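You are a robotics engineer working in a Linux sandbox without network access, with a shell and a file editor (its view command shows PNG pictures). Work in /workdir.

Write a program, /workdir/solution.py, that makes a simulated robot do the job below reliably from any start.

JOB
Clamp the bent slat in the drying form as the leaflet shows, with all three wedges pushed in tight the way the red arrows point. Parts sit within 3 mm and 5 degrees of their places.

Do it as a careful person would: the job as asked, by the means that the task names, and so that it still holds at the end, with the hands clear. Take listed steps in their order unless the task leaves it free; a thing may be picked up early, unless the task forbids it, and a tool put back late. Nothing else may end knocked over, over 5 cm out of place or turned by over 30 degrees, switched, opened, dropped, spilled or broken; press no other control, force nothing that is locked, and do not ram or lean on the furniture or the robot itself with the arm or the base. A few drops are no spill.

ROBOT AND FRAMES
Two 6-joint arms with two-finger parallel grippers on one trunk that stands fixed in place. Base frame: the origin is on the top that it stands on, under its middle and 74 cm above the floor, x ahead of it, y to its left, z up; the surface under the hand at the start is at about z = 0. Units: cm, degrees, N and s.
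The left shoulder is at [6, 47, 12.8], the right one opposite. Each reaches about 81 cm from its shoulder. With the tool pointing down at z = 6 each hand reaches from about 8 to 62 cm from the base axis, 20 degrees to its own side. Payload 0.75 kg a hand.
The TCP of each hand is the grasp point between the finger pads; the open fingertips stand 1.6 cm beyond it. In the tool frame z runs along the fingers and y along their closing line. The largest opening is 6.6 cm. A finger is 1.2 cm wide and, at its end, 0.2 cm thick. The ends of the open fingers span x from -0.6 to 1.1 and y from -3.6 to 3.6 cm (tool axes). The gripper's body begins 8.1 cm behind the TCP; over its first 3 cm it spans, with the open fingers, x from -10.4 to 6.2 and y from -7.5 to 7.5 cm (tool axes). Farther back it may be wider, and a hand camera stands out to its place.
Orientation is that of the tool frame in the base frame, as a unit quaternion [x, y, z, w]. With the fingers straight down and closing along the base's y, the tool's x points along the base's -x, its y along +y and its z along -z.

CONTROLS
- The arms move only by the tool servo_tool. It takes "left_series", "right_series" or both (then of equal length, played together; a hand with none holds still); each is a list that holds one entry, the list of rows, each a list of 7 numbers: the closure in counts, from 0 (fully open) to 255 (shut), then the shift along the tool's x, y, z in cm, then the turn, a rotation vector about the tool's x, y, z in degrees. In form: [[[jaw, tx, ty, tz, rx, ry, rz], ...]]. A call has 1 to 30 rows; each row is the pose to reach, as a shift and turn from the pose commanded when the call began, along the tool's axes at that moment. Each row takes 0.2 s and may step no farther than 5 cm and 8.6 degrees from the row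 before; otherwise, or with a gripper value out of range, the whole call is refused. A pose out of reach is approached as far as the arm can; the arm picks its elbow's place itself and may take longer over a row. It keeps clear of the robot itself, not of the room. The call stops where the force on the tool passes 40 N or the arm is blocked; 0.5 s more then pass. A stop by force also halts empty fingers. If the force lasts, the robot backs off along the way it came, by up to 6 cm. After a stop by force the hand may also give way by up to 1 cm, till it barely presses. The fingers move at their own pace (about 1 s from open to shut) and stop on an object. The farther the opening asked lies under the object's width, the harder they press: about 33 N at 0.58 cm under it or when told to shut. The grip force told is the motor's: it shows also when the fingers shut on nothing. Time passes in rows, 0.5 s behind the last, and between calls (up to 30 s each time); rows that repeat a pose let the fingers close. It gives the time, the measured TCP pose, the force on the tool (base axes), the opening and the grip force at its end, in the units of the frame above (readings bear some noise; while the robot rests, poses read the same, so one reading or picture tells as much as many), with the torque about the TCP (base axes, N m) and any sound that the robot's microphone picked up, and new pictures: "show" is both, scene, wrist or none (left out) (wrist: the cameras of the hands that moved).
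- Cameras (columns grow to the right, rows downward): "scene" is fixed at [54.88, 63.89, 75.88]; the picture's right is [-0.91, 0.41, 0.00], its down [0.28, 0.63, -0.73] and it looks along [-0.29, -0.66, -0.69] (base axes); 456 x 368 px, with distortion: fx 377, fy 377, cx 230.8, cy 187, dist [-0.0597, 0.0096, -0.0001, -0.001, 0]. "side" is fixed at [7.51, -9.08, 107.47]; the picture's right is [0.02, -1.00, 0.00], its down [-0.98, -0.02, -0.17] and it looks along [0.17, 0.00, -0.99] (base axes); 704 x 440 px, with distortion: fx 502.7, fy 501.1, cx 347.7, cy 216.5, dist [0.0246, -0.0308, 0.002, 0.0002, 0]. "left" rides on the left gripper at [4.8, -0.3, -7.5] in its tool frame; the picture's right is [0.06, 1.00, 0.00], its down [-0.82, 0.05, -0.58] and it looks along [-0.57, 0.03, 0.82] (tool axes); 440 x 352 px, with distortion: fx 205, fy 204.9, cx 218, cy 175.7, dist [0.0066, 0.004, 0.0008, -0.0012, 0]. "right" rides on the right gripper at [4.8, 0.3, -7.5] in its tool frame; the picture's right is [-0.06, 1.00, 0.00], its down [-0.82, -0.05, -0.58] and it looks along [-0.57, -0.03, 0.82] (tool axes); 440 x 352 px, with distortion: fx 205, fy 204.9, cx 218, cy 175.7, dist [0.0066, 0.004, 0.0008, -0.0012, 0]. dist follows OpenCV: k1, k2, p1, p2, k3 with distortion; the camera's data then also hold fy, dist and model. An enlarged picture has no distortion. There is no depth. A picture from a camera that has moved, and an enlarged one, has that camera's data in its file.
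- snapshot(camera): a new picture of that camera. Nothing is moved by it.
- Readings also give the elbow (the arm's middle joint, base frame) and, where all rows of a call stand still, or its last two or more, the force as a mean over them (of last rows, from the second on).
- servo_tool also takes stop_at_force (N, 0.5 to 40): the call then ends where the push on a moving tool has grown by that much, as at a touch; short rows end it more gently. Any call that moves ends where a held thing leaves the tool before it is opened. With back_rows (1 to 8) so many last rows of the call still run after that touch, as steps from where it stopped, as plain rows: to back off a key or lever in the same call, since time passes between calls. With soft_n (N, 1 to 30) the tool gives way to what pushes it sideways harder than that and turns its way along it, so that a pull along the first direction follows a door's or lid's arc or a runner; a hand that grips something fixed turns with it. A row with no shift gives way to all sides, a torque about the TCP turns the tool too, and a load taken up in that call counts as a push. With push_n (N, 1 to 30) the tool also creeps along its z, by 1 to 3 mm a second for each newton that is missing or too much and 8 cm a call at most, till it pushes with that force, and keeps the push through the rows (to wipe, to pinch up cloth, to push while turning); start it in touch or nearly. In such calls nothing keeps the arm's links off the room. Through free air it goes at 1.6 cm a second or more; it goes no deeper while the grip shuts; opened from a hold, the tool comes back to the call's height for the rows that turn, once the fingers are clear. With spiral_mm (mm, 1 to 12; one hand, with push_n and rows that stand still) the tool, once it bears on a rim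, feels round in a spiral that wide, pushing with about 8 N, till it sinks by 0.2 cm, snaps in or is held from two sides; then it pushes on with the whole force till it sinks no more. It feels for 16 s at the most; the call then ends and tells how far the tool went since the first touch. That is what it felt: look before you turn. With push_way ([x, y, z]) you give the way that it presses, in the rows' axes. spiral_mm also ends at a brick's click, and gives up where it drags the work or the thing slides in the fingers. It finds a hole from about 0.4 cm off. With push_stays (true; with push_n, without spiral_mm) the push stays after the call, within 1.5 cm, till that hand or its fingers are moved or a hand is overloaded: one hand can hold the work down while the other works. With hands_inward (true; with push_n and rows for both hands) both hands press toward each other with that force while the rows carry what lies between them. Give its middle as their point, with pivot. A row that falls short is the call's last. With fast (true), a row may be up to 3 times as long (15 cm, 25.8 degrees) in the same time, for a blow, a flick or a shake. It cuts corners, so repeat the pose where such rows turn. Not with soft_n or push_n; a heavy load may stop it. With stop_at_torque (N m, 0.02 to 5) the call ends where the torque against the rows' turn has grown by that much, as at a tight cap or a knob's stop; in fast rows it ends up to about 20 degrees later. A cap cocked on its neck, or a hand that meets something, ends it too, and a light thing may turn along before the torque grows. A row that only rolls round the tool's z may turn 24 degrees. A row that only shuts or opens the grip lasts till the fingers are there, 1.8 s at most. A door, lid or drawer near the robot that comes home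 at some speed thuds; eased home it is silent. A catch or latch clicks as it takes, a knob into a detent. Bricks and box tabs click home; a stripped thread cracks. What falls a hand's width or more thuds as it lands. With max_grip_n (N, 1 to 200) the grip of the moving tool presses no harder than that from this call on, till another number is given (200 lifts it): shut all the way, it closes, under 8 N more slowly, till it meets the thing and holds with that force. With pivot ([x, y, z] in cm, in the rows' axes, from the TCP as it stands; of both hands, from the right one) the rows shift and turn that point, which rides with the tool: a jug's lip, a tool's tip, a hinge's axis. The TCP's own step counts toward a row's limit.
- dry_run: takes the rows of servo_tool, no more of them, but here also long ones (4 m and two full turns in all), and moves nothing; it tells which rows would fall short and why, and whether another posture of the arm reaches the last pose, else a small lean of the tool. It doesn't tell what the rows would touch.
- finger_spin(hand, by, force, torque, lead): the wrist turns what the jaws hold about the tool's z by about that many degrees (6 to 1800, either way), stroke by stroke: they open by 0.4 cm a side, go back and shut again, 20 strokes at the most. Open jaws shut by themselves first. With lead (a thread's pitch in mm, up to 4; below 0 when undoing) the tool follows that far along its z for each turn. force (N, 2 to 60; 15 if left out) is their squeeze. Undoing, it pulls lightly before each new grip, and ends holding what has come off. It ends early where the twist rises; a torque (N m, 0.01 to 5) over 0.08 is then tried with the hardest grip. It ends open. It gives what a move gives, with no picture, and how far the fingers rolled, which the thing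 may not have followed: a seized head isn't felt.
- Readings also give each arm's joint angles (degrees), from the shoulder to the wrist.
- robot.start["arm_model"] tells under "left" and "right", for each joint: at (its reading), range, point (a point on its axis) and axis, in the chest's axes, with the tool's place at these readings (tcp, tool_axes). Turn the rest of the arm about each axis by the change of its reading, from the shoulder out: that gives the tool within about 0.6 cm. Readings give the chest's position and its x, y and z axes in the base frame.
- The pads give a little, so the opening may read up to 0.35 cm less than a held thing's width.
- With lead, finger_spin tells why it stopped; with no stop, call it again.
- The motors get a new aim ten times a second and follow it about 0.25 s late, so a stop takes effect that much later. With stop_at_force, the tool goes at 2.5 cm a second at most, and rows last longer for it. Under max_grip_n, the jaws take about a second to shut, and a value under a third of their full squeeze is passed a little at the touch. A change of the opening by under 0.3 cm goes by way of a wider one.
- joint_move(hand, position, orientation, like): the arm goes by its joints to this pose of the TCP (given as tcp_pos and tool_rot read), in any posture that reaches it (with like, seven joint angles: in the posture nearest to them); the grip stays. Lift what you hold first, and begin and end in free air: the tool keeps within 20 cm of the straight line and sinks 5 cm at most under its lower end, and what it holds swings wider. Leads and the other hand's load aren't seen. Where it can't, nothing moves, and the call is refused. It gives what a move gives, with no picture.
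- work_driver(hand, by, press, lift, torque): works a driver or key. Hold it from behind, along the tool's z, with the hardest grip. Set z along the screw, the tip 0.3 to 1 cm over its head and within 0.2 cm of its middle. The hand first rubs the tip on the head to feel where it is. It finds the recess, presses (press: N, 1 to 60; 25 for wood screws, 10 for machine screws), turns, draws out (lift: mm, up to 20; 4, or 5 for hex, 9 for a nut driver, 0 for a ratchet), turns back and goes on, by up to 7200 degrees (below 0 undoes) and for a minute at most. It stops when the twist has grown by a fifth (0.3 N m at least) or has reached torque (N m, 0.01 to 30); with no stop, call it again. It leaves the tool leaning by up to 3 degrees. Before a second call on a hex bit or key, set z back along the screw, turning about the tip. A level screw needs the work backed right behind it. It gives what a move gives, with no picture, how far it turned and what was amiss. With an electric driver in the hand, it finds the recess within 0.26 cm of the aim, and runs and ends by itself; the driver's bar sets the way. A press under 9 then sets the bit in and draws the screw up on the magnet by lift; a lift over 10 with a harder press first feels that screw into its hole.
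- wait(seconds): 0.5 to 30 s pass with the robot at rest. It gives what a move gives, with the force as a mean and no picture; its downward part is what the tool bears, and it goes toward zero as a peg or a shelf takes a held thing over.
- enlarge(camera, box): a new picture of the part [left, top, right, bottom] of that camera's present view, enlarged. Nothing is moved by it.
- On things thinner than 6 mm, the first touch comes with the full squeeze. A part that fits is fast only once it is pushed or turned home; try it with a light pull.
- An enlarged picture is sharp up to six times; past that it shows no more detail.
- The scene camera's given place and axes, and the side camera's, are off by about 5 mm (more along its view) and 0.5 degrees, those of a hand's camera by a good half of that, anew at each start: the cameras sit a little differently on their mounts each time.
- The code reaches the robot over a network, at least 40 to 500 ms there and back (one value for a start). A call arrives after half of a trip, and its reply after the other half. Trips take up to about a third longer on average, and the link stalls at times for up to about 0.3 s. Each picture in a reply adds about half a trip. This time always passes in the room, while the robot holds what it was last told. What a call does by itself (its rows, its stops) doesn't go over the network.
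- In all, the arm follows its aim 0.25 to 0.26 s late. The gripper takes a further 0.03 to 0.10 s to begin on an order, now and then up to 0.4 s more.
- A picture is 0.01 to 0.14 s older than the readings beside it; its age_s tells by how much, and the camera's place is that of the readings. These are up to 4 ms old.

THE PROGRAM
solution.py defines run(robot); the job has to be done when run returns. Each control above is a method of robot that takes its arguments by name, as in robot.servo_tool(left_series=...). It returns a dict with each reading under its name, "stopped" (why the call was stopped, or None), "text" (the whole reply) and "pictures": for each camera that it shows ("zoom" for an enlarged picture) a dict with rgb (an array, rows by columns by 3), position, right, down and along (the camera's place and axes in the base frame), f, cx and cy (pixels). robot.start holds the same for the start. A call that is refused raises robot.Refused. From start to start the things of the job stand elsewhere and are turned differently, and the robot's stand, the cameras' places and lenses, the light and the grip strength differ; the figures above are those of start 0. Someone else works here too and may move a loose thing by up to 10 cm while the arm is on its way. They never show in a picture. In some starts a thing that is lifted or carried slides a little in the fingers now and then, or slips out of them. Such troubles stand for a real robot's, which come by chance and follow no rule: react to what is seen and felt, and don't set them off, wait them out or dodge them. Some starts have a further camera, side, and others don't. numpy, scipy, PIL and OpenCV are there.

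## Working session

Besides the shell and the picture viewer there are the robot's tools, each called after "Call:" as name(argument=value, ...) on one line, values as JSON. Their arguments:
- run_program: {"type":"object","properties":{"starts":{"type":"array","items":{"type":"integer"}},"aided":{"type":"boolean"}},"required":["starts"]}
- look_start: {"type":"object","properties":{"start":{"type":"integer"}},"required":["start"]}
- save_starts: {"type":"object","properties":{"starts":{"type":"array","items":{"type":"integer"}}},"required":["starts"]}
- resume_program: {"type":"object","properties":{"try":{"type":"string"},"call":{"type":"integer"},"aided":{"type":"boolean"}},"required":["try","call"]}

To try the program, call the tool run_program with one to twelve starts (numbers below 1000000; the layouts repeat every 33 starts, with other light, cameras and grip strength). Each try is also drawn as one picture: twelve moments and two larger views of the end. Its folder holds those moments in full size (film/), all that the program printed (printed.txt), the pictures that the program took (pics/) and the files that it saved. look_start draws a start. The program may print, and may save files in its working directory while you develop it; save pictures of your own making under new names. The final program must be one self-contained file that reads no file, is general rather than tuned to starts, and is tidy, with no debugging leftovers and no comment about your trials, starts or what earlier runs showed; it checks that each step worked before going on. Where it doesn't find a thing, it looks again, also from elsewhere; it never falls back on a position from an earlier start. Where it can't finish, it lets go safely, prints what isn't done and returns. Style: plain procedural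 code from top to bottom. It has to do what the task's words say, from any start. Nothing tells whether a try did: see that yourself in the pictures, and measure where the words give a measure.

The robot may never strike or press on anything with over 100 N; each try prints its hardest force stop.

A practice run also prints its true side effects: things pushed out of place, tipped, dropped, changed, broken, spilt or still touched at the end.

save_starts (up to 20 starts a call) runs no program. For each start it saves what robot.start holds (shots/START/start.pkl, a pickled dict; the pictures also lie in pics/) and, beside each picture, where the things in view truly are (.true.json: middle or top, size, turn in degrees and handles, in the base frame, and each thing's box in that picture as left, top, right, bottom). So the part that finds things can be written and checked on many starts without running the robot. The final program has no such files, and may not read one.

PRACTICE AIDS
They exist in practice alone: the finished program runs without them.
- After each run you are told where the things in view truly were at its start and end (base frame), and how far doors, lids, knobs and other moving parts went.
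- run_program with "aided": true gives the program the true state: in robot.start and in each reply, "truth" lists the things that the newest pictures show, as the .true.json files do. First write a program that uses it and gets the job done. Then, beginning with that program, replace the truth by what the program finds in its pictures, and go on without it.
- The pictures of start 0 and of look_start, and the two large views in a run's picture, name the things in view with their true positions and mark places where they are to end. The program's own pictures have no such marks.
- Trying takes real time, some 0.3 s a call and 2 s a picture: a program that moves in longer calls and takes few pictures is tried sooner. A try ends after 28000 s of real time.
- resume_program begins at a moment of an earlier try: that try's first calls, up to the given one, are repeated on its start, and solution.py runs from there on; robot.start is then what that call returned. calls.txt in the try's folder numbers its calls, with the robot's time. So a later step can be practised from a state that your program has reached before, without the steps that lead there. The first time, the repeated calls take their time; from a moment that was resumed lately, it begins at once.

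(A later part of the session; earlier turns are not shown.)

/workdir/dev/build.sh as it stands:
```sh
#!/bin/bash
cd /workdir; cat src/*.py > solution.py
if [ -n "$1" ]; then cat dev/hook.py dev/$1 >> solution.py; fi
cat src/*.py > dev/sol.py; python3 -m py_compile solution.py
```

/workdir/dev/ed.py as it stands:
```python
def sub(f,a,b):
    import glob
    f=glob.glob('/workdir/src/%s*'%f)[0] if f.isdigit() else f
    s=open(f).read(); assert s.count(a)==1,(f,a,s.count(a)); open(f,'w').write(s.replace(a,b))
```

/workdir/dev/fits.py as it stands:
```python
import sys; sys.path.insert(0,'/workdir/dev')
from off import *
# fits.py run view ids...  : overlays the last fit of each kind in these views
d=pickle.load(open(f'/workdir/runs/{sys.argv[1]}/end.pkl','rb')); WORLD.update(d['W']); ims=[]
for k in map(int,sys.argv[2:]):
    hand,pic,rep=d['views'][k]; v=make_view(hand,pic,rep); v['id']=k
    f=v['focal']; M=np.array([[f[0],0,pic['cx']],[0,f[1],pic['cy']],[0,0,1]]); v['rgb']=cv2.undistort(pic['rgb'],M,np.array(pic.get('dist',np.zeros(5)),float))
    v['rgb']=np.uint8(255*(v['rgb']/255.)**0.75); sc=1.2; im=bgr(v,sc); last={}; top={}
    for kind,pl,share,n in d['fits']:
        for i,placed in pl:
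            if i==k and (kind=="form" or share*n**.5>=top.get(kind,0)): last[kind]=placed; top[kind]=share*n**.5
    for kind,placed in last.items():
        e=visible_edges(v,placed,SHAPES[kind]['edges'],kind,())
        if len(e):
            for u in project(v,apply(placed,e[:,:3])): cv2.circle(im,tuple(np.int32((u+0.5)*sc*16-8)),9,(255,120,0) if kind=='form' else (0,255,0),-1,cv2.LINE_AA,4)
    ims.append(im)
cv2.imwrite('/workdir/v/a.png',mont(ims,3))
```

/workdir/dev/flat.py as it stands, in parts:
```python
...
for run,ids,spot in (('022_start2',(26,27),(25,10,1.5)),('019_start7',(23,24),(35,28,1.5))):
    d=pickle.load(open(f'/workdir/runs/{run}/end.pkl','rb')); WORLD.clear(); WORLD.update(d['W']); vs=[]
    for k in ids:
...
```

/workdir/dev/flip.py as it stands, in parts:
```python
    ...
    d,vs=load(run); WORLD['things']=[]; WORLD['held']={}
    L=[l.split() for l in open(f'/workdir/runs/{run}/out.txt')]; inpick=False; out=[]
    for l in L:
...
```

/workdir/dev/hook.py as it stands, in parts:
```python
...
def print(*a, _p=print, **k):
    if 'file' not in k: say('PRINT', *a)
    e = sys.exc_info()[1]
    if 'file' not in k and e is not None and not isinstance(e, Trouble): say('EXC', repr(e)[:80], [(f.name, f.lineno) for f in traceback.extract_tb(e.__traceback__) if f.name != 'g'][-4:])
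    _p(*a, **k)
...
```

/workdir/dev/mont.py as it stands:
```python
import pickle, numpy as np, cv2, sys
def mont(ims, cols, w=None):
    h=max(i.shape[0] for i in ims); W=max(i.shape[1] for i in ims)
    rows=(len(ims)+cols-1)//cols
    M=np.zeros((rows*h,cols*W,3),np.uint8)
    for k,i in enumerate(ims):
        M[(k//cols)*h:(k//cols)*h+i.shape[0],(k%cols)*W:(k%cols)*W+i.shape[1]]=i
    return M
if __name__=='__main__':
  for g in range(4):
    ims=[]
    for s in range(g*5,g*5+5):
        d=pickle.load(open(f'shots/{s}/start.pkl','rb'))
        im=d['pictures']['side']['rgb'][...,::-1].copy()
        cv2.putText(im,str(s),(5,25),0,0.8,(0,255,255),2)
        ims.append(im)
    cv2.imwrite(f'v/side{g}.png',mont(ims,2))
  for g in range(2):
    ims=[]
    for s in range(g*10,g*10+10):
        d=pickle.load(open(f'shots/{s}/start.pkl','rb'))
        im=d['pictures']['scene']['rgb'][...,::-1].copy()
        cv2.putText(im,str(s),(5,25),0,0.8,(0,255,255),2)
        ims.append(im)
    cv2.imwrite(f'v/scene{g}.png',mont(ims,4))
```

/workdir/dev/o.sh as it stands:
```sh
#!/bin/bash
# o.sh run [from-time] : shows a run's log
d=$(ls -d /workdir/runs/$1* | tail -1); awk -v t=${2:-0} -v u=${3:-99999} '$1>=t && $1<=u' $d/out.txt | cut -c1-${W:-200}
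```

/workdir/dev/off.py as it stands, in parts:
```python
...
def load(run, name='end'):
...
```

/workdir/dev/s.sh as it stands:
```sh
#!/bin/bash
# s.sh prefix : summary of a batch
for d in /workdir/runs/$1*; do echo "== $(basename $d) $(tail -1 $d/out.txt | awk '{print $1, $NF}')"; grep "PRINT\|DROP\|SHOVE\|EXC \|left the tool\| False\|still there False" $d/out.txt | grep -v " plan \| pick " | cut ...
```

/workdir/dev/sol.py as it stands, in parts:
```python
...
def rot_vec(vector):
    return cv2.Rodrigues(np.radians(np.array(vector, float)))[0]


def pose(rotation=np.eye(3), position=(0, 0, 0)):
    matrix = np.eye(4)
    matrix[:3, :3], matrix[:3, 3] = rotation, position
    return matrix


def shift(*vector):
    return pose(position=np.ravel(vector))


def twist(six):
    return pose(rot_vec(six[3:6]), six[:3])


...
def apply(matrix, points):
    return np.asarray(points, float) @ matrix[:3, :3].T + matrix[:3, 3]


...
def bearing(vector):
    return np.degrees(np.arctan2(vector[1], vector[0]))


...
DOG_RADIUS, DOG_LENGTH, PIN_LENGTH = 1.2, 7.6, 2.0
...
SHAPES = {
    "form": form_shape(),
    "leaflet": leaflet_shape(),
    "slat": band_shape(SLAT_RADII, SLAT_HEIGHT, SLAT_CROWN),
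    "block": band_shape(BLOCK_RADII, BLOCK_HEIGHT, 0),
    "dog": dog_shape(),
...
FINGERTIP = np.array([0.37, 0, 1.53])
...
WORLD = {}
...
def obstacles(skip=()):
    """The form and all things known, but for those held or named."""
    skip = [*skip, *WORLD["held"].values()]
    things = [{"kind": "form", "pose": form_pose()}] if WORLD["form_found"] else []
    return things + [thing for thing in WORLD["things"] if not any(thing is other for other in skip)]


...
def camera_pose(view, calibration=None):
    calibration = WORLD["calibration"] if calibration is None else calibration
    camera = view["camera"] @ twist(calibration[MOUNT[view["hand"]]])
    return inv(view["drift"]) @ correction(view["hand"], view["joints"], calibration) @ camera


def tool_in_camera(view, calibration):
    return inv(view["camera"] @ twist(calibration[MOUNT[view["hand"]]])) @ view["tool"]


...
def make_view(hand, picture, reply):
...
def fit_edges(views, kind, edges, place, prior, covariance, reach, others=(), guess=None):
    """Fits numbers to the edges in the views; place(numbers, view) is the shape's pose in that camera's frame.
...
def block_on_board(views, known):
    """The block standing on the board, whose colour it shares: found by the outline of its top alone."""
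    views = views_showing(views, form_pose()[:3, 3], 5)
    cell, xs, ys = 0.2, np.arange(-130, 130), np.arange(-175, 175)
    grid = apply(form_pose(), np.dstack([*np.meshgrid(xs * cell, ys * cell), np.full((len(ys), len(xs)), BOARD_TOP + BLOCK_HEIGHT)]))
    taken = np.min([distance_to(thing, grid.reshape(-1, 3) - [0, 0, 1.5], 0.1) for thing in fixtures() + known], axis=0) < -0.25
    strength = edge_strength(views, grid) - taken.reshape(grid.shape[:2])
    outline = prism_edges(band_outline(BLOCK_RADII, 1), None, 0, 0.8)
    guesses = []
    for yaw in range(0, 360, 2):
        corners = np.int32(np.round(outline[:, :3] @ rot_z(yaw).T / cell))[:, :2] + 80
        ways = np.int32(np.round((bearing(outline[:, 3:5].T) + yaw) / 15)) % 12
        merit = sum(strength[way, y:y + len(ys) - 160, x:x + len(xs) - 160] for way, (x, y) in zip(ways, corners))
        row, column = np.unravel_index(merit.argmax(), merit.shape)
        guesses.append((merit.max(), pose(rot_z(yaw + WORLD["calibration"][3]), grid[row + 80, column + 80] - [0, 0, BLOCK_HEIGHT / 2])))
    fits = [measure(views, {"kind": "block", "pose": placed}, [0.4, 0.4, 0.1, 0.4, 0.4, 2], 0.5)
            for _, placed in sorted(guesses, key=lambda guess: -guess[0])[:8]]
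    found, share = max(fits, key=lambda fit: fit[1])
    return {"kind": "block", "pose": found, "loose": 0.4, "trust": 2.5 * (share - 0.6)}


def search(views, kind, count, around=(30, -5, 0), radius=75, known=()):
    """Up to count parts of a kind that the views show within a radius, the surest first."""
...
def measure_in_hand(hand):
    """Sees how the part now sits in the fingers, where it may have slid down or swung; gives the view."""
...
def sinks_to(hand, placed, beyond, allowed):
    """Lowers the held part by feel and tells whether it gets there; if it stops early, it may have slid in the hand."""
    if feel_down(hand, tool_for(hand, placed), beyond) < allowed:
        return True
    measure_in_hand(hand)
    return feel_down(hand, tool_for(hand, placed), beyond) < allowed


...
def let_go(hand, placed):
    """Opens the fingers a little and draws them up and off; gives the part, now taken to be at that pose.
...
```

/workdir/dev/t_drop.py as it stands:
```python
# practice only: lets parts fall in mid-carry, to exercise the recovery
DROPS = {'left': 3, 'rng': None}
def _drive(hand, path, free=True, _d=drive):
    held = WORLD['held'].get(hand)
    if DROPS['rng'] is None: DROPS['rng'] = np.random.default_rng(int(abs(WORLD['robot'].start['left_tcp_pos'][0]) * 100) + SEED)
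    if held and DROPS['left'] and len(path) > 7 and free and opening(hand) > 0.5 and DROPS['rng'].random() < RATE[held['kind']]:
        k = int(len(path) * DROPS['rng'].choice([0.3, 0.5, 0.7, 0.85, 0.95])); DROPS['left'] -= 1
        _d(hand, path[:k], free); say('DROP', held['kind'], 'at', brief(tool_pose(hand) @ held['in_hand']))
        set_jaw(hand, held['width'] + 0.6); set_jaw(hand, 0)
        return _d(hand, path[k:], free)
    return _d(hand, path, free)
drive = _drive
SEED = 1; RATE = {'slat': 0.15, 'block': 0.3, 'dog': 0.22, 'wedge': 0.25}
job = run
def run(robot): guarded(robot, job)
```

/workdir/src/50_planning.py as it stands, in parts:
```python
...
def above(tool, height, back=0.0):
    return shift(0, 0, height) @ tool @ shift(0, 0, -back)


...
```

Call:
run_program(starts=[16,2,5,4], aided=true)

```text
start 16: the program ran to its end; ended at 1242 s after 654 calls; force stops 0; side effects: none; picture: runs/028_start16/film.png
truly, at the start (base frame, cm): bent slat middle [25.4, 15.2, 2.6], turned -166.0 degrees; curved clamping block middle [27.7, 30.8, 1.5], turned -19.0 degrees; bench dog middle [20.9, -50.5, 3.8], turned 88.0 degrees; wedge middle [55.4, -39.3, 2.1], turned 2.0 degrees; bench dog middle [34.3, -32.5, 1.2], turned 84.0 degrees; wedge middle [30.5, -46.2, 2.1], turned -97.0 degrees; bench dog middle [49.6, -32.0, 3.8], turned 41.0 degrees; wedge middle [9.2, -29.0, 2.1], turned -68.0 degrees; round peg middle [47.0, 54.0, 2.3], turned -90.0 degrees; narrow slat middle [39.7, 54.7, 1.0], turned -3.0 degrees; dog stand middle [35.4, -35.9, 1.3], turned -98.0 degrees; wide splat middle [31.2, 54.7, 1.0], turned -1.0 degrees; round peg middle [47.0, 59.0, 2.3], turned -90.0 degrees; peg stand middle [47.0, 56.5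, 0.9], turned -90.0 degrees; narrow slat middle [22.5, 54.7, 1.0], turned 2.0 degrees
truly, at the end (base frame, cm): bent slat middle [36.5, -11.3, 5.4], turned -90.0 degrees; curved clamping block middle [35.0, -11.5, 4.3], turned -90.0 degrees; bench dog middle [29.3, -11.2, 4.6], turned 121.0 degrees; wedge middle [33.0, -21.9, 4.9], turned -78.0 degrees; bench dog middle [31.0, -22.4, 4.6], turned 13.0 degrees; wedge middle [33.1, -0.8, 4.9], turned -114.0 degrees; bench dog middle [31.1, 0.0, 4.6], turned 13.0 degrees; wedge middle [31.4, -11.3, 4.9], turned -95.0 degrees; dog stand middle [35.4, -35.9, 1.3], turned -98.0 degrees; wide splat middle [31.2, 54.7, 1.0], turned -1.0 degrees; narrow slat middle [22.5, 54.7, 1.0], turned 2.0 degrees; narrow slat middle [39.7, 54.7, 1.0], turned -3.0 degrees; round peg middle [47.0, 54.0, 2.3], turned -90.0 degrees; peg stand middle [47.0, 56.5, 0.9], turned -90.0 degrees; round peg middle [47.0, 59.0, 2.3], turned -90.0 degrees
trouble: the dog isn't seen at its place
the slat is clamped

start 2: the program ran to its end; ended at 927 s after 622 calls; force stops 0; side effects: none; picture: runs/028_start2/film.png
truly, at the start (base frame, cm): bent slat middle [39.9, 10.2, 2.6], turned 135.0 degrees; curved clamping block middle [31.2, 32.0, 1.5], turned 178.0 degrees; bench dog middle [10.2, -31.5, 3.8], turned 96.0 degrees; wedge middle [21.2, -56.9, 2.1], turned -83.0 degrees; bench dog middle [49.2, -9.9, 1.2], turned -89.0 degrees; wedge middle [17.6, -8.2, 2.1], turned -9.0 degrees; bench dog middle [21.4, -18.9, 3.8], turned -94.0 degrees; wedge middle [30.9, -53.9, 2.1], turned 167.0 degrees; dog stand middle [35.0, -35.0, 1.3], turned -90.0 degrees; leaflet middle [62.7, -11.5, 13.3], turned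 -90.0 degrees
truly, at the end (base frame, cm): bent slat middle [36.5, -11.3, 5.4], turned -90.0 degrees; curved clamping block middle [35.0, -11.6, 4.3], turned -90.0 degrees; bench dog middle [29.3, -11.2, 4.6], turned -113.0 degrees; wedge middle [31.4, -11.3, 4.9], turned -95.0 degrees; bench dog middle [31.0, -22.4, 4.6], turned 5.0 degrees; wedge middle [33.1, -0.8, 4.9], turned -113.0 degrees; bench dog middle [31.1, 0.0, 4.6], turned -153.0 degrees; wedge middle [33.0, -21.9, 4.9], turned -77.0 degrees; dog stand middle [35.0, -35.0, 1.3], turned -90.0 degrees; wide splat middle [31.2, 54.7, 1.0], turned -1.0 degrees; narrow slat middle [22.5, 54.7, 1.0], turned 2.0 degrees; narrow slat middle [39.7, 54.7, 1.0], turned -3.0 degrees; peg stand middle [47.0, 56.5, 0.9], turned -90.0 degrees
the slat is clamped

start 5: the program ran to its end; ended at 1273 s after 814 calls; force stops 0; side effects: none; picture: runs/028_start5/film.png
truly, at the start (base frame, cm): bent slat middle [29.0, 24.0, 2.6], turned 23.0 degrees; curved clamping block middle [43.9, 42.8, 1.5], turned 4.0 degrees; bench dog middle [52.6, -33.7, 3.8], turned 85.0 degrees; wedge middle [57.1, -25.4, 2.1], turned 26.0 degrees; bench dog middle [19.9, -3.1, 3.8], turned 6.0 degrees; wedge middle [24.7, -39.3, 2.1], turned 147.0 degrees; bench dog middle [31.5, -22.3, 3.4], turned 22.0 degrees; wedge middle [17.7, -21.4, 2.1], turned -31.0 degrees; dog stand middle [35.0, -25.0, 1.3], turned -90.0 degrees; leaflet middle [60.7, 7.8, 13.3], turned -90.0 degrees
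truly, at the end (base frame, cm): bent slat middle [36.5, -1.5, 5.4], turned -90.0 degrees; curved clamping block middle [35.0, -1.3, 4.3], turned -90.0 degrees; bench dog middle [29.3, -1.2, 4.6], turned 85.0 degrees; wedge middle [33.0, -11.9, 4.9], turned -78.0 degrees; bench dog middle [31.1, 10.0, 4.6], turned 79.0 degrees; wedge middle [31.4, -1.3, 4.9], turned -96.0 degrees; bench dog middle [31.0, -12.5, 4.6], turned 127.0 degrees; wedge middle [33.1, 9.2, 4.9], turned -114.0 degrees; dog stand middle [35.0, -25.0, 1.3], turned -90.0 degrees; wide splat middle [31.2, 64.7, 1.0], turned -1.0 degrees; narrow slat middle [39.7, 64.7, 1.0], turned -3.0 degrees; narrow slat middle [22.5, 64.7, 1.0], turned 2.0 degrees; round peg middle [47.0, 64.0, 2.3], turned -90.0 degrees; peg stand middle [47.0, 66.5, 0.9], turned -90.0 degrees; round peg middle [47.0, 69.0, 2.3], turned -90.0 degrees
trouble: the slat isn't seen at its place
the slat is clamped

start 4: the program ran to its end; ended at 923 s after 619 calls; force stops 0; side effects: none; picture: runs/028_start4/film.png
truly, at the start (base frame, cm): bent slat middle [23.2, 21.7, 2.6], turned -169.0 degrees; curved clamping block middle [33.6, 34.6, 1.5], turned 170.0 degrees; bench dog middle [35.7, -20.9, 3.8], turned -180.0 degrees; wedge middle [35.4, -33.8, 2.1], turned 148.0 degrees; bench dog middle [50.0, -28.5, 3.8], turned 148.0 degrees; wedge middle [45.7, -39.6, 2.1], turned -52.0 degrees; bench dog middle [15.6, -16.5, 3.8], turned -48.0 degrees; wedge middle [49.1, -11.3, 2.1], turned 86.0 degrees; dog stand middle [35.0, -25.0, 1.3], turned -90.0 degrees; leaflet middle [62.7, -1.2, 13.3], turned -90.0 degrees
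truly, at the end (base frame, cm): bent slat middle [36.5, -1.4, 5.4], turned -90.0 degrees; curved clamping block middle [35.0, -1.4, 4.3], turned -90.0 degrees; bench dog middle [29.3, -1.2, 4.6], turned 56.0 degrees; wedge middle [31.4, -1.3, 4.9], turned -96.0 degrees; bench dog middle [31.1, 10.0, 4.6], turned 124.0 degrees; wedge middle [33.1, 9.3, 4.9], turned -114.0 degrees; bench dog middle [31.0, -12.5, 4.6], turned 11.0 degrees; wedge middle [33.0, -11.9, 4.9], turned -78.0 degrees; dog stand middle [35.0, -25.0, 1.3], turned -90.0 degrees; wide splat middle [31.2, 64.7, 1.0], turned -1.0 degrees; narrow slat middle [22.5, 64.7, 1.0], turned 2.0 degrees; narrow slat middle [39.7, 64.7, 1.0], turned -3.0 degrees; peg stand middle [47.0, 66.5, 0.9], turned -90.0 degrees
the slat is clamped
```

```bash
cd /workdir && dev/s.sh 028; W=175 dev/o.sh 028_start16 | grep -v "feel\|settle\|   form\|creep" | awk '/SHOVE/{f=1} f{print; n++} n>34{exit}'; echo; W=175 dev/o.sh 028_start5 100 520 | grep -v "feel\|settle\|   form\|creep" | head -40
```

```text
== 028_start16 1241.7 141
 492.0  SHOVE dog [-0.99  0.1   0.  ] 14 cpu 6.5
 649.3    lies dog False v[67] share 0.38 n 9 ['0.59', '0.25', '0.75'] change [ 0.  0.  0.  0.  0. -0.]
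 658.4    lies dog False v[69] share 0.33 n 8 ['0.60', '0.25', '0.54'] change [ 0.  0.  0.  0.  0. -0.]
 658.4 PRINT trouble: the dog isn't seen at its place
1241.7 PRINT the slat is clamped
== 028_start2 927.0 134
 233.5    lies block False v[31] share 0.11 n 11 ['0.08', '0.10'] change [-0.  0.  0.  0. -0.  0.]
 927.0 PRINT the slat is clamped
== 028_start4 922.9 131
 922.9 PRINT the slat is clamped
== 028_start5 1273.3 161
 187.5    lies slat False v[27] share 0.38 n 56 ['0.44', '0.41', '0.43'] change [ 0. -0.  0.  0. -0. -0.]
 187.5  still there False
 192.1    lies slat False v[28] share 0.37 n 60 ['0.43', '0.36', '0.39'] change [ 0. -0.  0.  0. -0. -0.]
 203.4    lies slat False v[29] share 0.32 n 48 ['0.29', '0.36', '0.27'] change [ 0. -0.  0.  0. -0. -0.]
 203.4 PRINT trouble: the slat isn't seen at its place
1273.3 PRINT the slat is clamped
 492.0  SHOVE dog [-0.99  0.1   0.  ] 14 cpu 6.5
 509.0    lies dog True v[55] share 0.98 n 60  change [ 0.11  0.09  0.01 -0.41  0.14 -0.02]
 509.0  still there True
 566.1  PUSHED dog from 0.00 to 14.00 went 13.988
 579.1   search dog [56, 57] ['[ 20.44 -30.58   1.04] yaw 179.3 tilt 89.2 t0.66'] cpu 1.0
 579.1   plan dog [ 20.44 -30.58   1.04] cost 8.4 right 8 True cpu 1.4
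 579.1  PICK dog right [ 22.39 -30.77   1.98] yaw -5.7 tilt 36.8 -> [ 30.01 -21.76   6.41] yaw -14.2 tilt 54.0
 588.4    lies dog True v[59] share 0.99 n 70  change [-0.03  0.13 -0.11  0.35 -0.28  0.04]
 594.0    lies dog True v[61] share 0.99 n 68  change [-0.02 -0.01  0.    0.08  0.03 -0.  ]
 609.4  pick dog True opening 2.26
 616.8    in hand v[63] share 0.59 n 24 change [ 0.01 -0.01  0.03 -1.5   2.01 -1.9 ] opening 2.26
 621.9    in hand v[65] share 0.54 n 27 change [-0.6   0.06  0.85  0.01 -8.77 -0.45] opening 2.26
 637.0  let go right [-0.28  0.28  0.65  0.28 -0.21 -0.57] F [-2.7, -4.0, 5.7]
 649.3    lies dog False v[67] share 0.38 n 9 ['0.59', '0.25', '0.75'] change [ 0.  0.  0.  0.  0. -0.]
 658.4    lies dog False v[69] share 0.33 n 8 ['0.60', '0.25', '0.54'] change [ 0.  0.  0.  0.  0. -0.]
 658.4 PRINT trouble: the dog isn't seen at its place
 674.0   search dog [70, 71] ['[ 28.16 -20.65   3.75] yaw -5.4 tilt 89.6 t0.76'] cpu 1.1
 674.0 STEP slat None
 680.2    lies slat True v[72] share 0.77 n 74 ['0.70', '0.77', '0.80'] change [-0.02  0.02  0.02 -0.01  0.07 -0.21]
 680.2  ERROR slat None [-0.04  0.22  0.05  0.14  0.22 -0.57]
 680.2 STEP block None
 686.2    lies block True v[73] share 0.95 n 114  change [-0.02 -0.01 -0.02  0.    0.09  0.04]
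 686.2  ERROR block None [-0.16  0.   -0.05 -0.06 -0.17 -0.07]
 686.2 STEP dog 0
 692.2    lies dog True v[75] share 1.00 n 24  change [ 0.07 -0.01 -0.14 -0.01  0.04  0.  ]
 692.2  ERROR dog 0 [ 0.07 -0.01 -0.14 -0.01  0.04  0.  ]
 692.2 STEP dog 1
 698.0    lies dog True v[77] share 1.00 n 24  change [ 0.04 -0.07 -0.14  0.03  0.02  0.  ]
 698.0  ERROR dog 1 [ 0.04 -0.07 -0.14  0.03  0.02  0.  ]
 698.0 STEP dog 2
 698.0   plan dog [ 28.16 -20.65   3.75] cost 5.6 right 7 True cpu 1.2
 698.0  PICK dog right [ 25.55 -20.42   4.12] yaw -5.0 tilt 45.4 -> [ 30.56 -22.     7.08] yaw -179.2 tilt 45.0
 714.5    lies dog True v[79] share 1.00 n 81  change [-0.01  0.01 -0.13 -0.55  0.92 -0.  ]
 719.8    lies dog True v[81] share 0.99 n 80  change [-0.05  0.01  0.03  0.02  0.31  0.  ]
 730.6  pick dog True opening 2.28

 119.3   search dog [21, 22] ['[ 30.49 -22.28   3.38] yaw -102.8 tilt 38.2 t0.51'] cpu 1.0
 119.3 STEP slat None
 119.3   plan slat [28.6  22.41  2.73] cost 0.6 left 7 True cpu 1.1
 119.3  PICK slat left [27.93 22.13  3.37] yaw 23.0 tilt 13.9 -> [29.73 -0.84  5.84] yaw -89.9 tilt 14.0
 134.0    lies slat True v[23] share 0.95 n 90  change [-0.06 -0.27  0.03 -0.03  0.01  0.5 ]
 137.7    lies slat True v[24] share 0.95 n 94  change [-0.03 -0.02 -0.02 -0.1  -0.08  0.05]
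 147.9  pick slat True opening 1.15
 161.2    in hand v[25] share 1.00 n 40 change [-0.11  0.06  0.32  0.23 -0.66 -0.4 ] opening 1.14
 170.0  let go left [ 0.14 -0.15 -0.11  0.19 -0.01  0.06] F [1.1, -1.2, 2.4]
 182.5    lies slat True v[26] share 0.96 n 174  change [ 0.2   0.13  0.02 -0.13  0.06 -0.84]
 182.5  ERROR slat None [-4.1   0.13  0.02 -0.13  0.06 -0.84]
 182.5  push slat left [28.58 -1.09  5.35] yaw -173.1 tilt 28.9 length 4.10
 187.5    lies slat False v[27] share 0.38 n 56 ['0.44', '0.41', '0.43'] change [ 0. -0.  0.  0. -0. -0.]
 187.5  still there False
 192.1    lies slat False v[28] share 0.37 n 60 ['0.43', '0.36', '0.39'] change [ 0. -0.  0.  0. -0. -0.]
 203.4    lies slat False v[29] share 0.32 n 48 ['0.29', '0.36', '0.27'] change [ 0. -0.  0.  0. -0. -0.]
 203.4 PRINT trouble: the slat isn't seen at its place
 221.8   search slat [30, 31] ['[25.18  3.27  5.24] yaw -16.1 tilt 0.2 t0.66'] cpu 1.3
 221.8 STEP slat None
 221.8   plan slat [25.18  3.27  5.24] cost 0.6 left 7 True cpu 1.3
 221.8  PICK slat left [25.38  3.97  5.88] yaw -106.1 tilt 14.0 -> [29.73 -0.84  5.84] yaw -89.9 tilt 14.0
 234.8    lies slat True v[32] share 0.94 n 91  change [ 0.01 -0.13  0.08  0.07  0.07  0.37]
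 238.8    lies slat True v[33] share 0.99 n 97  change [ 0.02 -0.07  0.06  0.05  0.03  0.13]
 249.0  pick slat True opening 1.13
 250.5    in hand v[34] share 1.00 n 36 change [-0.1   0.04  0.26 -0.7  -0.66 -0.38] opening 1.13
 258.8  let go left [ 0.15 -0.07 -0.16  0.1  -0.41  0.25] F [-0.2, -0.1, 2.3]
 271.2    lies slat True v[35] share 0.93 n 170  change [ 0.21 -0.05  0.02 -0.11  0.1  -0.39]
 271.2  ERROR slat None [-4.09 -0.05  0.02 -0.11  0.1  -0.39]
 271.2  push slat left [28.09 -1.3   5.25] yaw 4.3 tilt 21.8 length 4.09
 280.1    lies slat True v[36] share 0.97 n 113  change [-0.13  0.05  0.08 -0.08  0.    0.06]
 280.1  still there True
 309.7  PUSHED slat from 0.00 to 4.39 went 4.070
 318.4    lies slat True v[37] share 0.96 n 175  change [-0.04  0.    0.02 -0.23 -0.06 -0.3 ]
 318.4  ERROR slat None [-0.04  0.    0.02 -0.23 -0.06 -0.3 ]
 318.4 STEP block None
 318.4   plan block [42.97 40.99  1.65] cost 0.6 left 14 True cpu 0.8
 318.4  PICK block left [42.96 40.99  2.63] yaw -175.8 tilt 13.6 -> [29.33 -1.56  5.22] yaw 90.1 tilt 14.0
 324.8    lies block True v[38] share 0.96 n 98  change [ 0.14 -0.13  0.   -0.12  0.09  0.05]
 328.4    lies block True v[39] share 0.94 n 99  change [ 0.02 -0.15 -0.06 -0.15  0.13  0.13]
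 337.4  pick block True opening 1.95
```

```bash
cd /workdir && python3 dev/fits.py 028_start16 61 62 63 64 65 66; W=175 dev/o.sh 028_start16 609 640; cat dev/inhand2.py
```

```text
 609.4  pick dog True opening 2.26
 616.8    in hand v[63] share 0.59 n 24 change [ 0.01 -0.01  0.03 -1.5   2.01 -1.9 ] opening 2.26
 616.8    form v[62] share 0.89 n 90 [ 0.12 -0.    0.06 -0.11 -0.02  0.04]
 621.9    in hand v[65] share 0.54 n 27 change [-0.6   0.06  0.85  0.01 -8.77 -0.45] opening 2.26
 621.9    form v[64] share 0.89 n 87 [ 0.16 -0.08  0.08 -0.08 -0.04 -0.04]
 628.9     settle right left 0.34 [-0.26  0.18  0.33] in 0.0 s
 637.0     feel right beyond 0 left [ 0.07 -0.25 -0.14] F [-2.7, -4.0, 5.7]
 637.0  let go right [-0.28  0.28  0.65  0.28 -0.21 -0.57] F [-2.7, -4.0, 5.7]
import sys; sys.path.insert(0,'/workdir/dev')
from off import *
d=pickle.load(open(f'/workdir/runs/{sys.argv[1]}/end.pkl','rb')); WORLD.update(d['W']); ims=[]
for k in map(int,sys.argv[3:]):
    hand,pic,rep=d['views'][k]; v=make_view(hand,pic,rep); v['id']=k; kind=sys.argv[2]
    first=[placed for kd,pl,share,n in d['fits'] for i,placed in pl if i==k and kd==kind][0]
    C=tool_in_camera(v,WORLD['calibration']); start=inv(C)@first; tip=shift(FINGERTIP)
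    print('gravity in tool',-v['tool'][2,:3],'start',start[:3,3],start[:3,2])
    res=[]
    for x,z,a in itertools.product((-1.2,-.6,0,.6,1.2),(-.8,0,.8,1.6),(-10,0,10)):
        f=fit_edges([v],kind,SHAPES[kind]['edges'],lambda t,s:C@tip@twist(t)@inv(tip)@start,np.r_[x,0,z,0,a,0],np.diag(np.square([0.3,0.06,0.3,2,4,2])),0.45)
        res.append(f)
    for f in sorted(res,key=lambda f:-f[2]*f[3]**.5)[:6]: print(k,f[0],'%.2f'%f[2],f[3])
```

View /workdir/v/a.png

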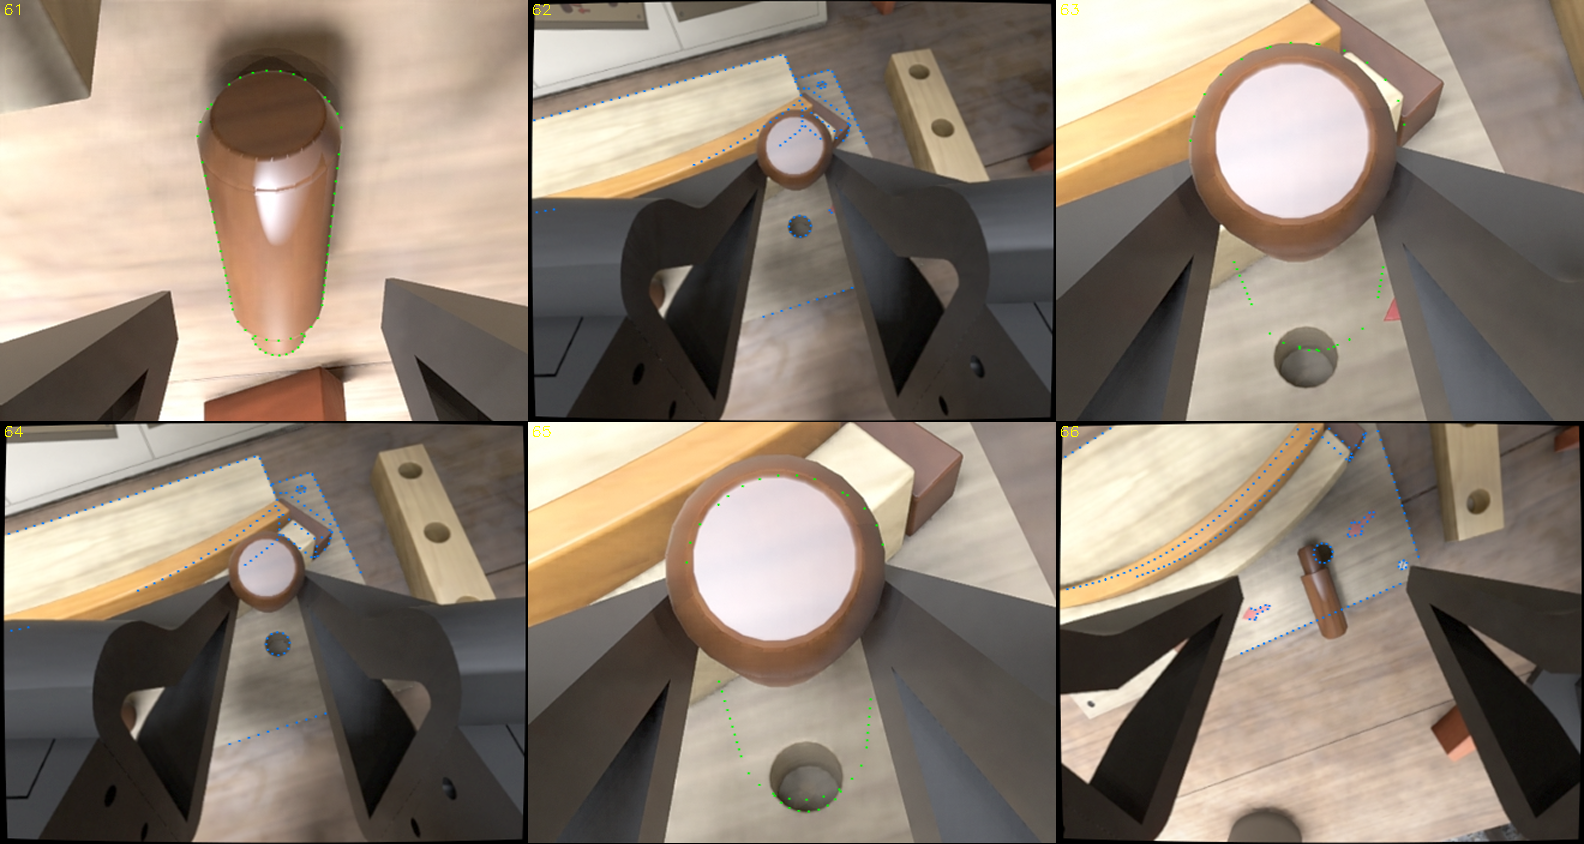

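```bash
cd /workdir && grep -h "in hand" runs/02[4-8]*/out.txt | awk '{k=($NF<1.5)?"slat":($NF<2.0)?"block":($NF<2.18)?"wedge":"dog"; print k,$6}' | sort | awk '{a[$1]=a[$1]" "$2} END{for(k in a){n=split(a[k],b," "); printf "%s n=%d:",k,n; for(i=1;i<=12;i++) printf " %s",b[i]; print " med",b[int(n/2)]}}'
cat > dev/tmp.py <<'E'
import sys,glob,re,time; sys.path.insert(0,'/workdir/dev')
from off import *
import inspect as I
src=I.getsource(S.visible_edges).replace('< 0.5','< SHARP'); exec(src,S.__dict__)
tip=shift(FINGERTIP)
for run in sys.argv[1:]:
    d=pickle.load(open(f'/workdir/runs/{run}/end.pkl','rb')); WORLD.update(d['W'])
    for line in open(f'/workdir/runs/{run}/out.txt'):
        m=re.search(r'in hand v\[(\d+)\].*opening 2.[23]',line)
        if not m: continue
        k=int(m[1]); hand,pic,rep=d['views'][k]; v=make_view(hand,pic,rep); C=tool_in_camera(v,WORLD['calibration'])
        start=inv(C)@[placed for kd,pl,share,n in d['fits'] for i,placed in pl if i==k and kd=='dog'][0]
        out=[]
        for sharp,angles in ((0.5,(0,-12,12)),(0.5,(0,-12,12,-24,24)),(0.7,(0,-12,12,-24,24))):
            S.SHARP=sharp
            fits=[fit_edges([v],'dog',SHAPES['dog']['edges'],lambda t,s:C@tip@twist(t)@inv(tip)@start,np.r_[-slide*v['tool'][2,:3],0,a,0],np.diag(np.square([0.3,0.06,0.3,2,4,2])),0.45) for slide in (0,.6,1.2) for a in angles]
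            f=max(fits,key=lambda fit: fit[2] * fit[3] ** 0.5 * (1 - 0.05 * norm(fit[0][:3])))
            P=tip@twist(f[0])@inv(tip)@start
            out.append('%.2f %3d tip %s a %5.1f'%(f[2],f[3],apply(P,[0,0,-3.8]),bearing([-P[2,2],P[0,2]])))
        print(run[-7:],k,' | '.join(out))
E
python3 dev/tmp.py 028_start16 028_start2 028_start5 027_start16
```

```text
wedge n=33: 0.90 0.92 0.96 0.99 0.99 1.00 1.00 1.00 1.00 1.00 1.00 1.00 med 1.00
slat n=17: 0.93 0.93 0.96 0.98 0.98 0.98 1.00 1.00 1.00 1.00 1.00 1.00 med 1.00
block n=12: 0.91 0.95 0.96 0.97 0.98 0.98 0.99 0.99 1.00 1.00 1.00 1.00 med 0.98
dog n=84: 0.53 0.54 0.59 0.67 0.75 0.90 0.95 0.96 0.96 0.98 0.98 0.98 med 1.00
start16 40 1.00  45 tip [ 1.48 -0.1   6.29] a -13.1 | 1.00  45 tip [ 1.48 -0.1   6.29] a -13.1 | 1.00  62 tip [ 1.48 -0.11  6.32] a -13.3
start16 42 1.00  45 tip [ 1.49 -0.09  6.32] a -13.5 | 1.00  45 tip [ 1.49 -0.09  6.32] a -13.5 | 1.00  62 tip [ 1.48 -0.09  6.28] a -12.9
start16 50 1.00  34 tip [0.27 0.1  6.61] a  -1.5 | 1.00  34 tip [0.27 0.1  6.61] a  -1.5 | 1.00  52 tip [0.27 0.09 6.42] a  -0.3
start16 52 1.00  34 tip [0.34 0.05 6.48] a  -0.7 | 1.00  34 tip [0.34 0.05 6.48] a  -0.7 | 1.00  54 tip [0.31 0.05 6.58] a  -0.7
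start16 63 0.53  19 tip [-4.74  0.51  5.25] a  42.1 | 0.53  19 tip [-4.74  0.51  5.25] a  42.1 | 1.00  67 tip [-2.36 -0.06  6.22] a  31.4
start16 65 0.57  27 tip [-4.59  0.3   4.03] a  60.3 | 0.57  27 tip [-4.59  0.3   4.03] a  60.3 | 0.64  35 tip [-4.05  0.45  3.68] a  52.4
start16 83 0.98  61 tip [4.17 0.09 4.88] a -45.6 | 0.98  61 tip [4.17 0.09 4.88] a -45.6 | 0.99  67 tip [4.13 0.08 4.94] a -43.8
start16 85 1.00  60 tip [4.14 0.11 4.93] a -44.7 | 1.00  60 tip [4.14 0.11 4.93] a -44.7 | 0.99  67 tip [4.07 0.11 4.99] a -42.7
_start2 45 1.00  44 tip [1.63 0.13 6.27] a -13.0 | 1.00  44 tip [1.63 0.13 6.27] a -13.0 | 1.00  60 tip [1.62 0.13 6.25] a -12.6
_start2 47 1.00  45 tip [1.66 0.14 6.3 ] a -13.3 | 1.00  45 tip [1.66 0.14 6.3 ] a -13.3 | 1.00  61 tip [1.65 0.14 6.26] a -12.6
_start2 55 1.00  47 tip [1.71 0.09 6.24] a -13.1 | 1.00  47 tip [1.71 0.09 6.24] a -13.1 | 1.00  59 tip [1.7  0.09 6.18] a -12.5
_start2 57 1.00  47 tip [1.73 0.04 6.19] a -13.2 | 1.00  47 tip [1.73 0.04 6.19] a -13.2 | 0.98  57 tip [1.72 0.05 6.17] a -12.8
_start2 67 0.98  83 tip [ 4.59 -0.12 -0.62] a -111.0 | 0.98  83 tip [ 4.59 -0.12 -0.62] a -111.0 | 0.98  97 tip [ 4.6  -0.12 -0.58] a -110.6
_start2 73 1.00  62 tip [ 4.95 -0.03  4.06] a -55.9 | 1.00  62 tip [ 4.95 -0.03  4.06] a -55.9 | 1.00  58 tip [ 4.94 -0.03  4.08] a -54.7
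_start2 75 1.00  61 tip [ 4.95 -0.04  4.12] a -54.9 | 1.00  61 tip [ 4.95 -0.04  4.12] a -54.9 | 1.00  58 tip [ 4.95 -0.04  4.12] a -54.9
_start5 49 1.00  46 tip [ 1.53 -0.02  6.24] a -13.3 | 1.00  46 tip [ 1.53 -0.02  6.24] a -13.3 | 1.00  59 tip [ 1.53 -0.02  6.22] a -13.1
_start5 51 0.98  47 tip [ 1.57 -0.02  6.28] a -13.9 | 0.98  47 tip [ 1.57 -0.02  6.28] a -13.9 | 1.00  60 tip [ 1.56 -0.02  6.25] a -13.4
_start5 59 0.98  46 tip [1.56 0.07 6.36] a -12.7 | 0.98  46 tip [1.56 0.07 6.36] a -12.7 | 1.00  63 tip [1.56 0.07 6.34] a -12.4
_start5 61 1.00  47 tip [1.62 0.08 6.41] a -13.3 | 1.00  47 tip [1.62 0.08 6.41] a -13.3 | 1.00  63 tip [1.61 0.08 6.38] a -12.7
_start5 69 0.98  48 tip [ 2.49 -0.05  5.99] a -24.3 | 0.98  48 tip [ 2.49 -0.05  5.99] a -24.3 | 1.00  63 tip [ 2.48 -0.05  5.98] a -24.0
_start5 71 0.98  49 tip [ 2.52 -0.08  5.96] a -24.2 | 0.98  49 tip [ 2.52 -0.08  5.96] a -24.2 | 1.00  64 tip [ 2.51 -0.08  5.95] a -24.0
start16 40 1.00  47 tip [ 1.65 -0.01  6.51] a -12.8 | 1.00  47 tip [ 1.65 -0.01  6.51] a -12.8 | 1.00  64 tip [ 1.65 -0.02  6.49] a -12.5
start16 42 1.00  45 tip [ 1.65 -0.02  6.33] a -13.2 | 1.00  45 tip [ 1.65 -0.02  6.33] a -13.2 | 1.00  63 tip [ 1.65 -0.03  6.36] a -13.2
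start16 50 1.00  34 tip [ 0.47 -0.03  6.76] a  -1.7 | 1.00  34 tip [ 0.47 -0.03  6.76] a  -1.7 | 0.98  53 tip [ 0.49 -0.02  6.55] a  -1.0
start16 52 1.00  34 tip [ 0.46 -0.06  6.68] a  -1.3 | 1.00  34 tip [ 0.46 -0.06  6.68] a  -1.3 | 1.00  55 tip [ 0.46 -0.07  6.74] a  -1.6
start16 86 0.95  55 tip [ 2.84 -0.03 -2.16] a -151.7 | 0.95  55 tip [ 2.84 -0.03 -2.16] a -151.7 | 0.82  63 tip [ 2.91 -0.04 -2.24] a -150.3
start16 92 0.69  42 tip [4.72 0.1  4.26] a -52.1 | 0.69  42 tip [4.72 0.1  4.26] a -52.1 | 0.71  41 tip [4.41 0.08 4.5 ] a -44.9
start16 94 0.78  47 tip [4.06 0.1  4.84] a -36.7 | 0.78  47 tip [4.06 0.1  4.84] a -36.7 | 0.77  44 tip [4.51 0.11 4.44] a -47.3
start16 110 0.92  36 tip [-3.96  0.27  4.16] a  54.2 | 0.92  36 tip [-3.96  0.27  4.16] a  54.2 | 1.00  64 tip [-4.1   0.17  4.37] a  52.9
start16 112 0.98  42 tip [-4.12  0.14  4.4 ] a  52.9 | 0.98  42 tip [-4.12  0.14  4.4 ] a  52.9 | 1.00  63 tip [-4.11  0.13  4.41] a  52.7
```

```bash
cd /workdir && cat > dev/tmp.py <<'E'
import sys,glob,re,time; sys.path.insert(0,'/workdir/dev')
from off import *
import inspect as I
src=I.getsource(S.visible_edges).replace('< 0.5','< SHARP'); exec(src,S.__dict__)
R=[]
for run in sys.argv[1:]:
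    d=pickle.load(open(f'/workdir/runs/{run}/end.pkl','rb')); WORLD.update(d['W'])
    for line in open(f'/workdir/runs/{run}/out.txt'):
        m=re.search(r'lies dog True v\[(\d+)\]',line)
        if not m: continue
        k=int(m[1]); hand,pic,rep=d['views'][k]; v=make_view(hand,pic,rep); C=camera_pose(v)
        start=[placed for kd,pl,share,n in d['fits'] for i,placed in pl if i==k and kd=='dog'][0]
        P=C@start; out=[]
        others=[t for t in obstacles() if t['kind']!='dog'] if abs(P[2,3]-4.5)<.6 else []
        for sharp in (0.5,0.7):
            S.SHARP=sharp
            f=fit_edges([v],'dog',SHAPES['dog']['edges'],lambda t,s:inv(C)@pose(rot_vec(t[3:])@P[:3,:3],P[:3,3]+t[:3]),np.zeros(6),np.diag(np.square([.5,.5,.3,1.5,1.5,4])),0.5,others)
            Q=pose(rot_vec(f[0][3:])@P[:3,:3],P[:3,3]+f[0][:3]); out+=[f[2],f[3],*(inv(C)[:3,:3]@apply(Q,[0,0,-1.8]))]
        R.append([k,abs(P[2,2]),P[2,3],*out])
R=np.array(R); np.set_printoptions(precision=3)
for name,sel in (('standing',(R[:,1]>.9)&(R[:,2]<4.1)),('seated',(R[:,1]>.9)&(R[:,2]>4.1)),('lying',R[:,1]<.9)):
    r=R[sel]; print(name,len(r),'share',np.percentile(r[:,3],[0,10,50]),np.percentile(r[:,8],[0,10,50]),'n',np.percentile(r[:,4],[0,50]),np.percentile(r[:,9],[0,50]),'diff',(r[:,10:13]-r[:,5:8]).mean(0),(r[:,10:13]-r[:,5:8]).std(0))
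E
python3 dev/tmp.py 028_start16 028_start2 028_start5 028_start4 027_start16 027_start11; python3 dev/fits.py 027_start16 86 88 106; cat dev/det.py
```

```text
standing 30 share [0.833 0.921 0.984] [0.873 0.935 0.989] n [43. 63.] [69. 86.] diff [-0.     0.009 -0.014] [0.004 0.042 0.055]
seated 181 share [0.856 0.983 1.   ] [0.734 0.973 1.   ] n [24. 56.] [47. 78.] diff [-0.001 -0.005  0.015] [0.003 0.027 0.049]
lying 16 share [0.5   0.606 0.979] [0.554 0.645 0.982] n [47. 71.] [48.  82.5] diff [ 0.     0.008 -0.011] [0.002 0.016 0.023]
import sys,time; sys.path.insert(0,'dev')
from off import *
F=pickle.load(open('dev/fitted.pkl','rb'))
for s in map(int,sys.argv[1:]):
    d,vs=load(f'008_start{s}'); T=F[s]; WORLD['things']=[]; WORLD['table_colours']={'left':[],'right':[]}
    vs=[v for v in vs if v['id'] not in (1,2,12,13)]
    t0=time.time(); L=find_leaflet([v for v in vs if v['hand']=='right']); WORLD['things'].append(L); tl=[t for t in T if t['kind']=='leaflet']
    print('\n==',s,'L',untwist(inv(tl[0]['pose'])@L['pose'])[[0,2,4]] if tl else None,end='')
    for kind,n in NEEDED.items():
        t0=time.time(); r=search(vs,kind,n+1,known=WORLD['things']); line=''
        for i,t in enumerate(r):
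            m=min((x for x in T if x['kind']==kind),key=lambda x:norm(x['pose'][:3,3]-t['pose'][:3,3])); e=norm(m['pose'][:3,3]-t['pose'][:3,3])
            ax=2 if kind=='dog' else 0; a=np.degrees(np.arccos(np.clip(m['pose'][:3,ax]@t['pose'][:3,ax],-1,1)))
            line+=' [%s%s e%.1f a%.0f t%.2f]'%('EXTRA ' if i>=n else '',np.round(t['pose'][:2,3]).astype(int) if e>1 else '',e,a,t['trust'])
        print(' ',kind,line,'MISSING' if len(r)<n else '',end=''); WORLD['things']+=r[:n]
```

View /workdir/v/a.png

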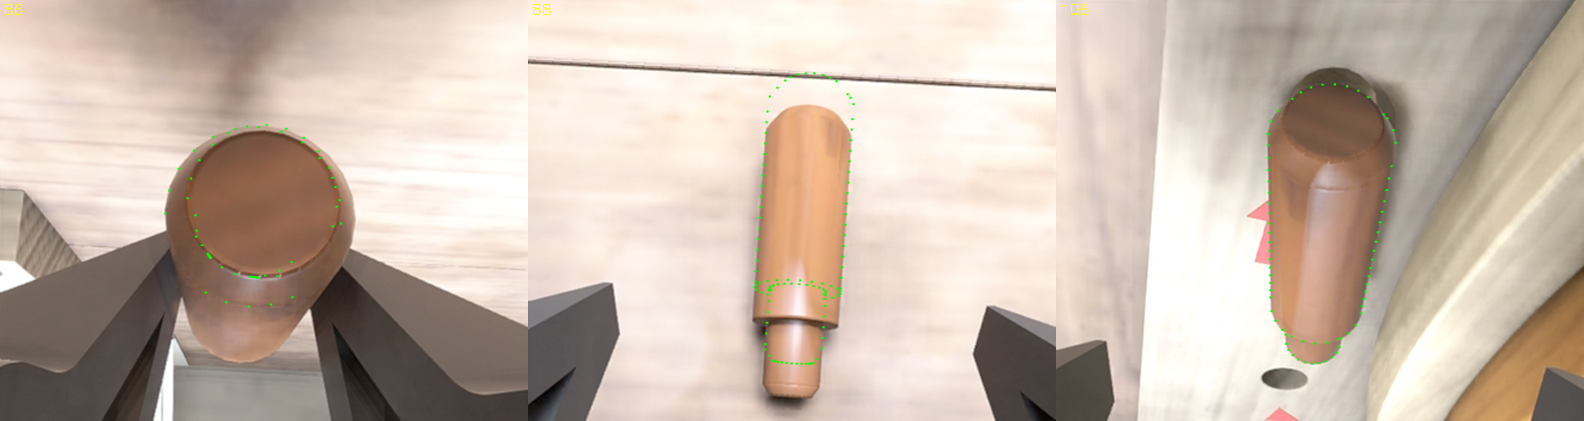

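```bash
cd /workdir && python3 - <<'E'
import sys; sys.path.insert(0,'/workdir/dev')
from ed import sub
sub('30','.sum(1) < 0.5\n','.sum(1) < 0.7\n')
sub('60','''            for slide, angle in itertools.product((0, 0.6, 1.2, 1.8), (0, -swing, swing))]''','''            for slide, angle in itertools.product((0, 0.6, 1.2, 1.8), swing * np.arange(-2, 3))]''')
sub('60','if share < 0.5 or found < 15:','if share < 0.68 or found < 15:')
sub('90','''        if sinks_to(hand, above(aim, 0.7), 0, 0.6):
            return let_go(hand, goal)
''','''        if sinks_to(hand, above(aim, 0.7), 0, 0.6):
            measure_in_hand(hand)
            if (WORLD["held"][hand]["pose"] - aim)[2, 3] < PIN_LENGTH - 0.4:
                return let_go(hand, goal)
''')
E
dev/build.sh t_drop.py; timeout 550 python3 dev/det.py 1 3 5 16 | cut -c1-420
```

```text
== 1 L [ 0.1  -0.65 -0.64]  stand  [ e0.1 a0 t0.72] [EXTRA [22 57] e92.3 a92 t0.34]   slat  [ e0.0 a0 t0.75] [EXTRA [30 60] e42.3 a90 t0.26]   block  [ e0.1 a0 t0.82] [EXTRA [53 -6] e44.4 a75 t0.20]   wedge  [ e0.1 a0 t0.78] [ e0.0 a0 t0.77] [ e0.1 a0 t0.73]   dog  [ e0.0 a0 t0.63] [ e0.3 a178 t0.60] [ e0.3 a0 t0.54] 
== 3 L [-0.05  0.12  0.11]  stand  [ e0.0 a180 t0.49]   slat  [ e0.0 a0 t0.75] [EXTRA [40 71] e46.5 a90 t0.37]   block  [ e0.1 a0 t0.55] [EXTRA [ 10 -58] e105.4 a171 t0.22]   wedge  [ e0.1 a0 t0.74] [ e0.0 a0 t0.72] [ e0.4 a0 t0.30]   dog  [ e0.2 a176 t0.72] [ e0.1 a0 t0.68] [ e0.2 a0 t0.48] 
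== 5 L [-0.28 -0.18 -0.69]  stand  [ e0.0 a0 t0.66] [EXTRA [21 66] e92.0 a91 t0.32]   slat  [ e0.1 a0 t0.68] [EXTRA [38 71] e49.8 a90 t0.27]   block  [ e0.2 a0 t0.70]   wedge  [ e0.0 a0 t0.90] [ e0.1 a0 t0.83] [ e0.1 a0 t0.79]   dog  [ e0.1 a0 t0.76] [ e0.1 a0 t0.64] MISSING
== 16 L None  stand  [ e0.1 a0 t0.68]   slat  [ e0.2 a0 t0.68] [EXTRA [39 62] e47.0 a90 t0.21]   block  [ e0.3 a0 t0.77] [EXTRA [55 -5] e44.6 a106 t0.18]   wedge  [ e0.1 a0 t0.78] [ e0.1 a0 t0.73] [ e0.1 a0 t0.72]   dog  [ e0.1 a0 t0.57] [ e0.1 a2 t0.44] [ e0.3 a0 t0.33] 
```

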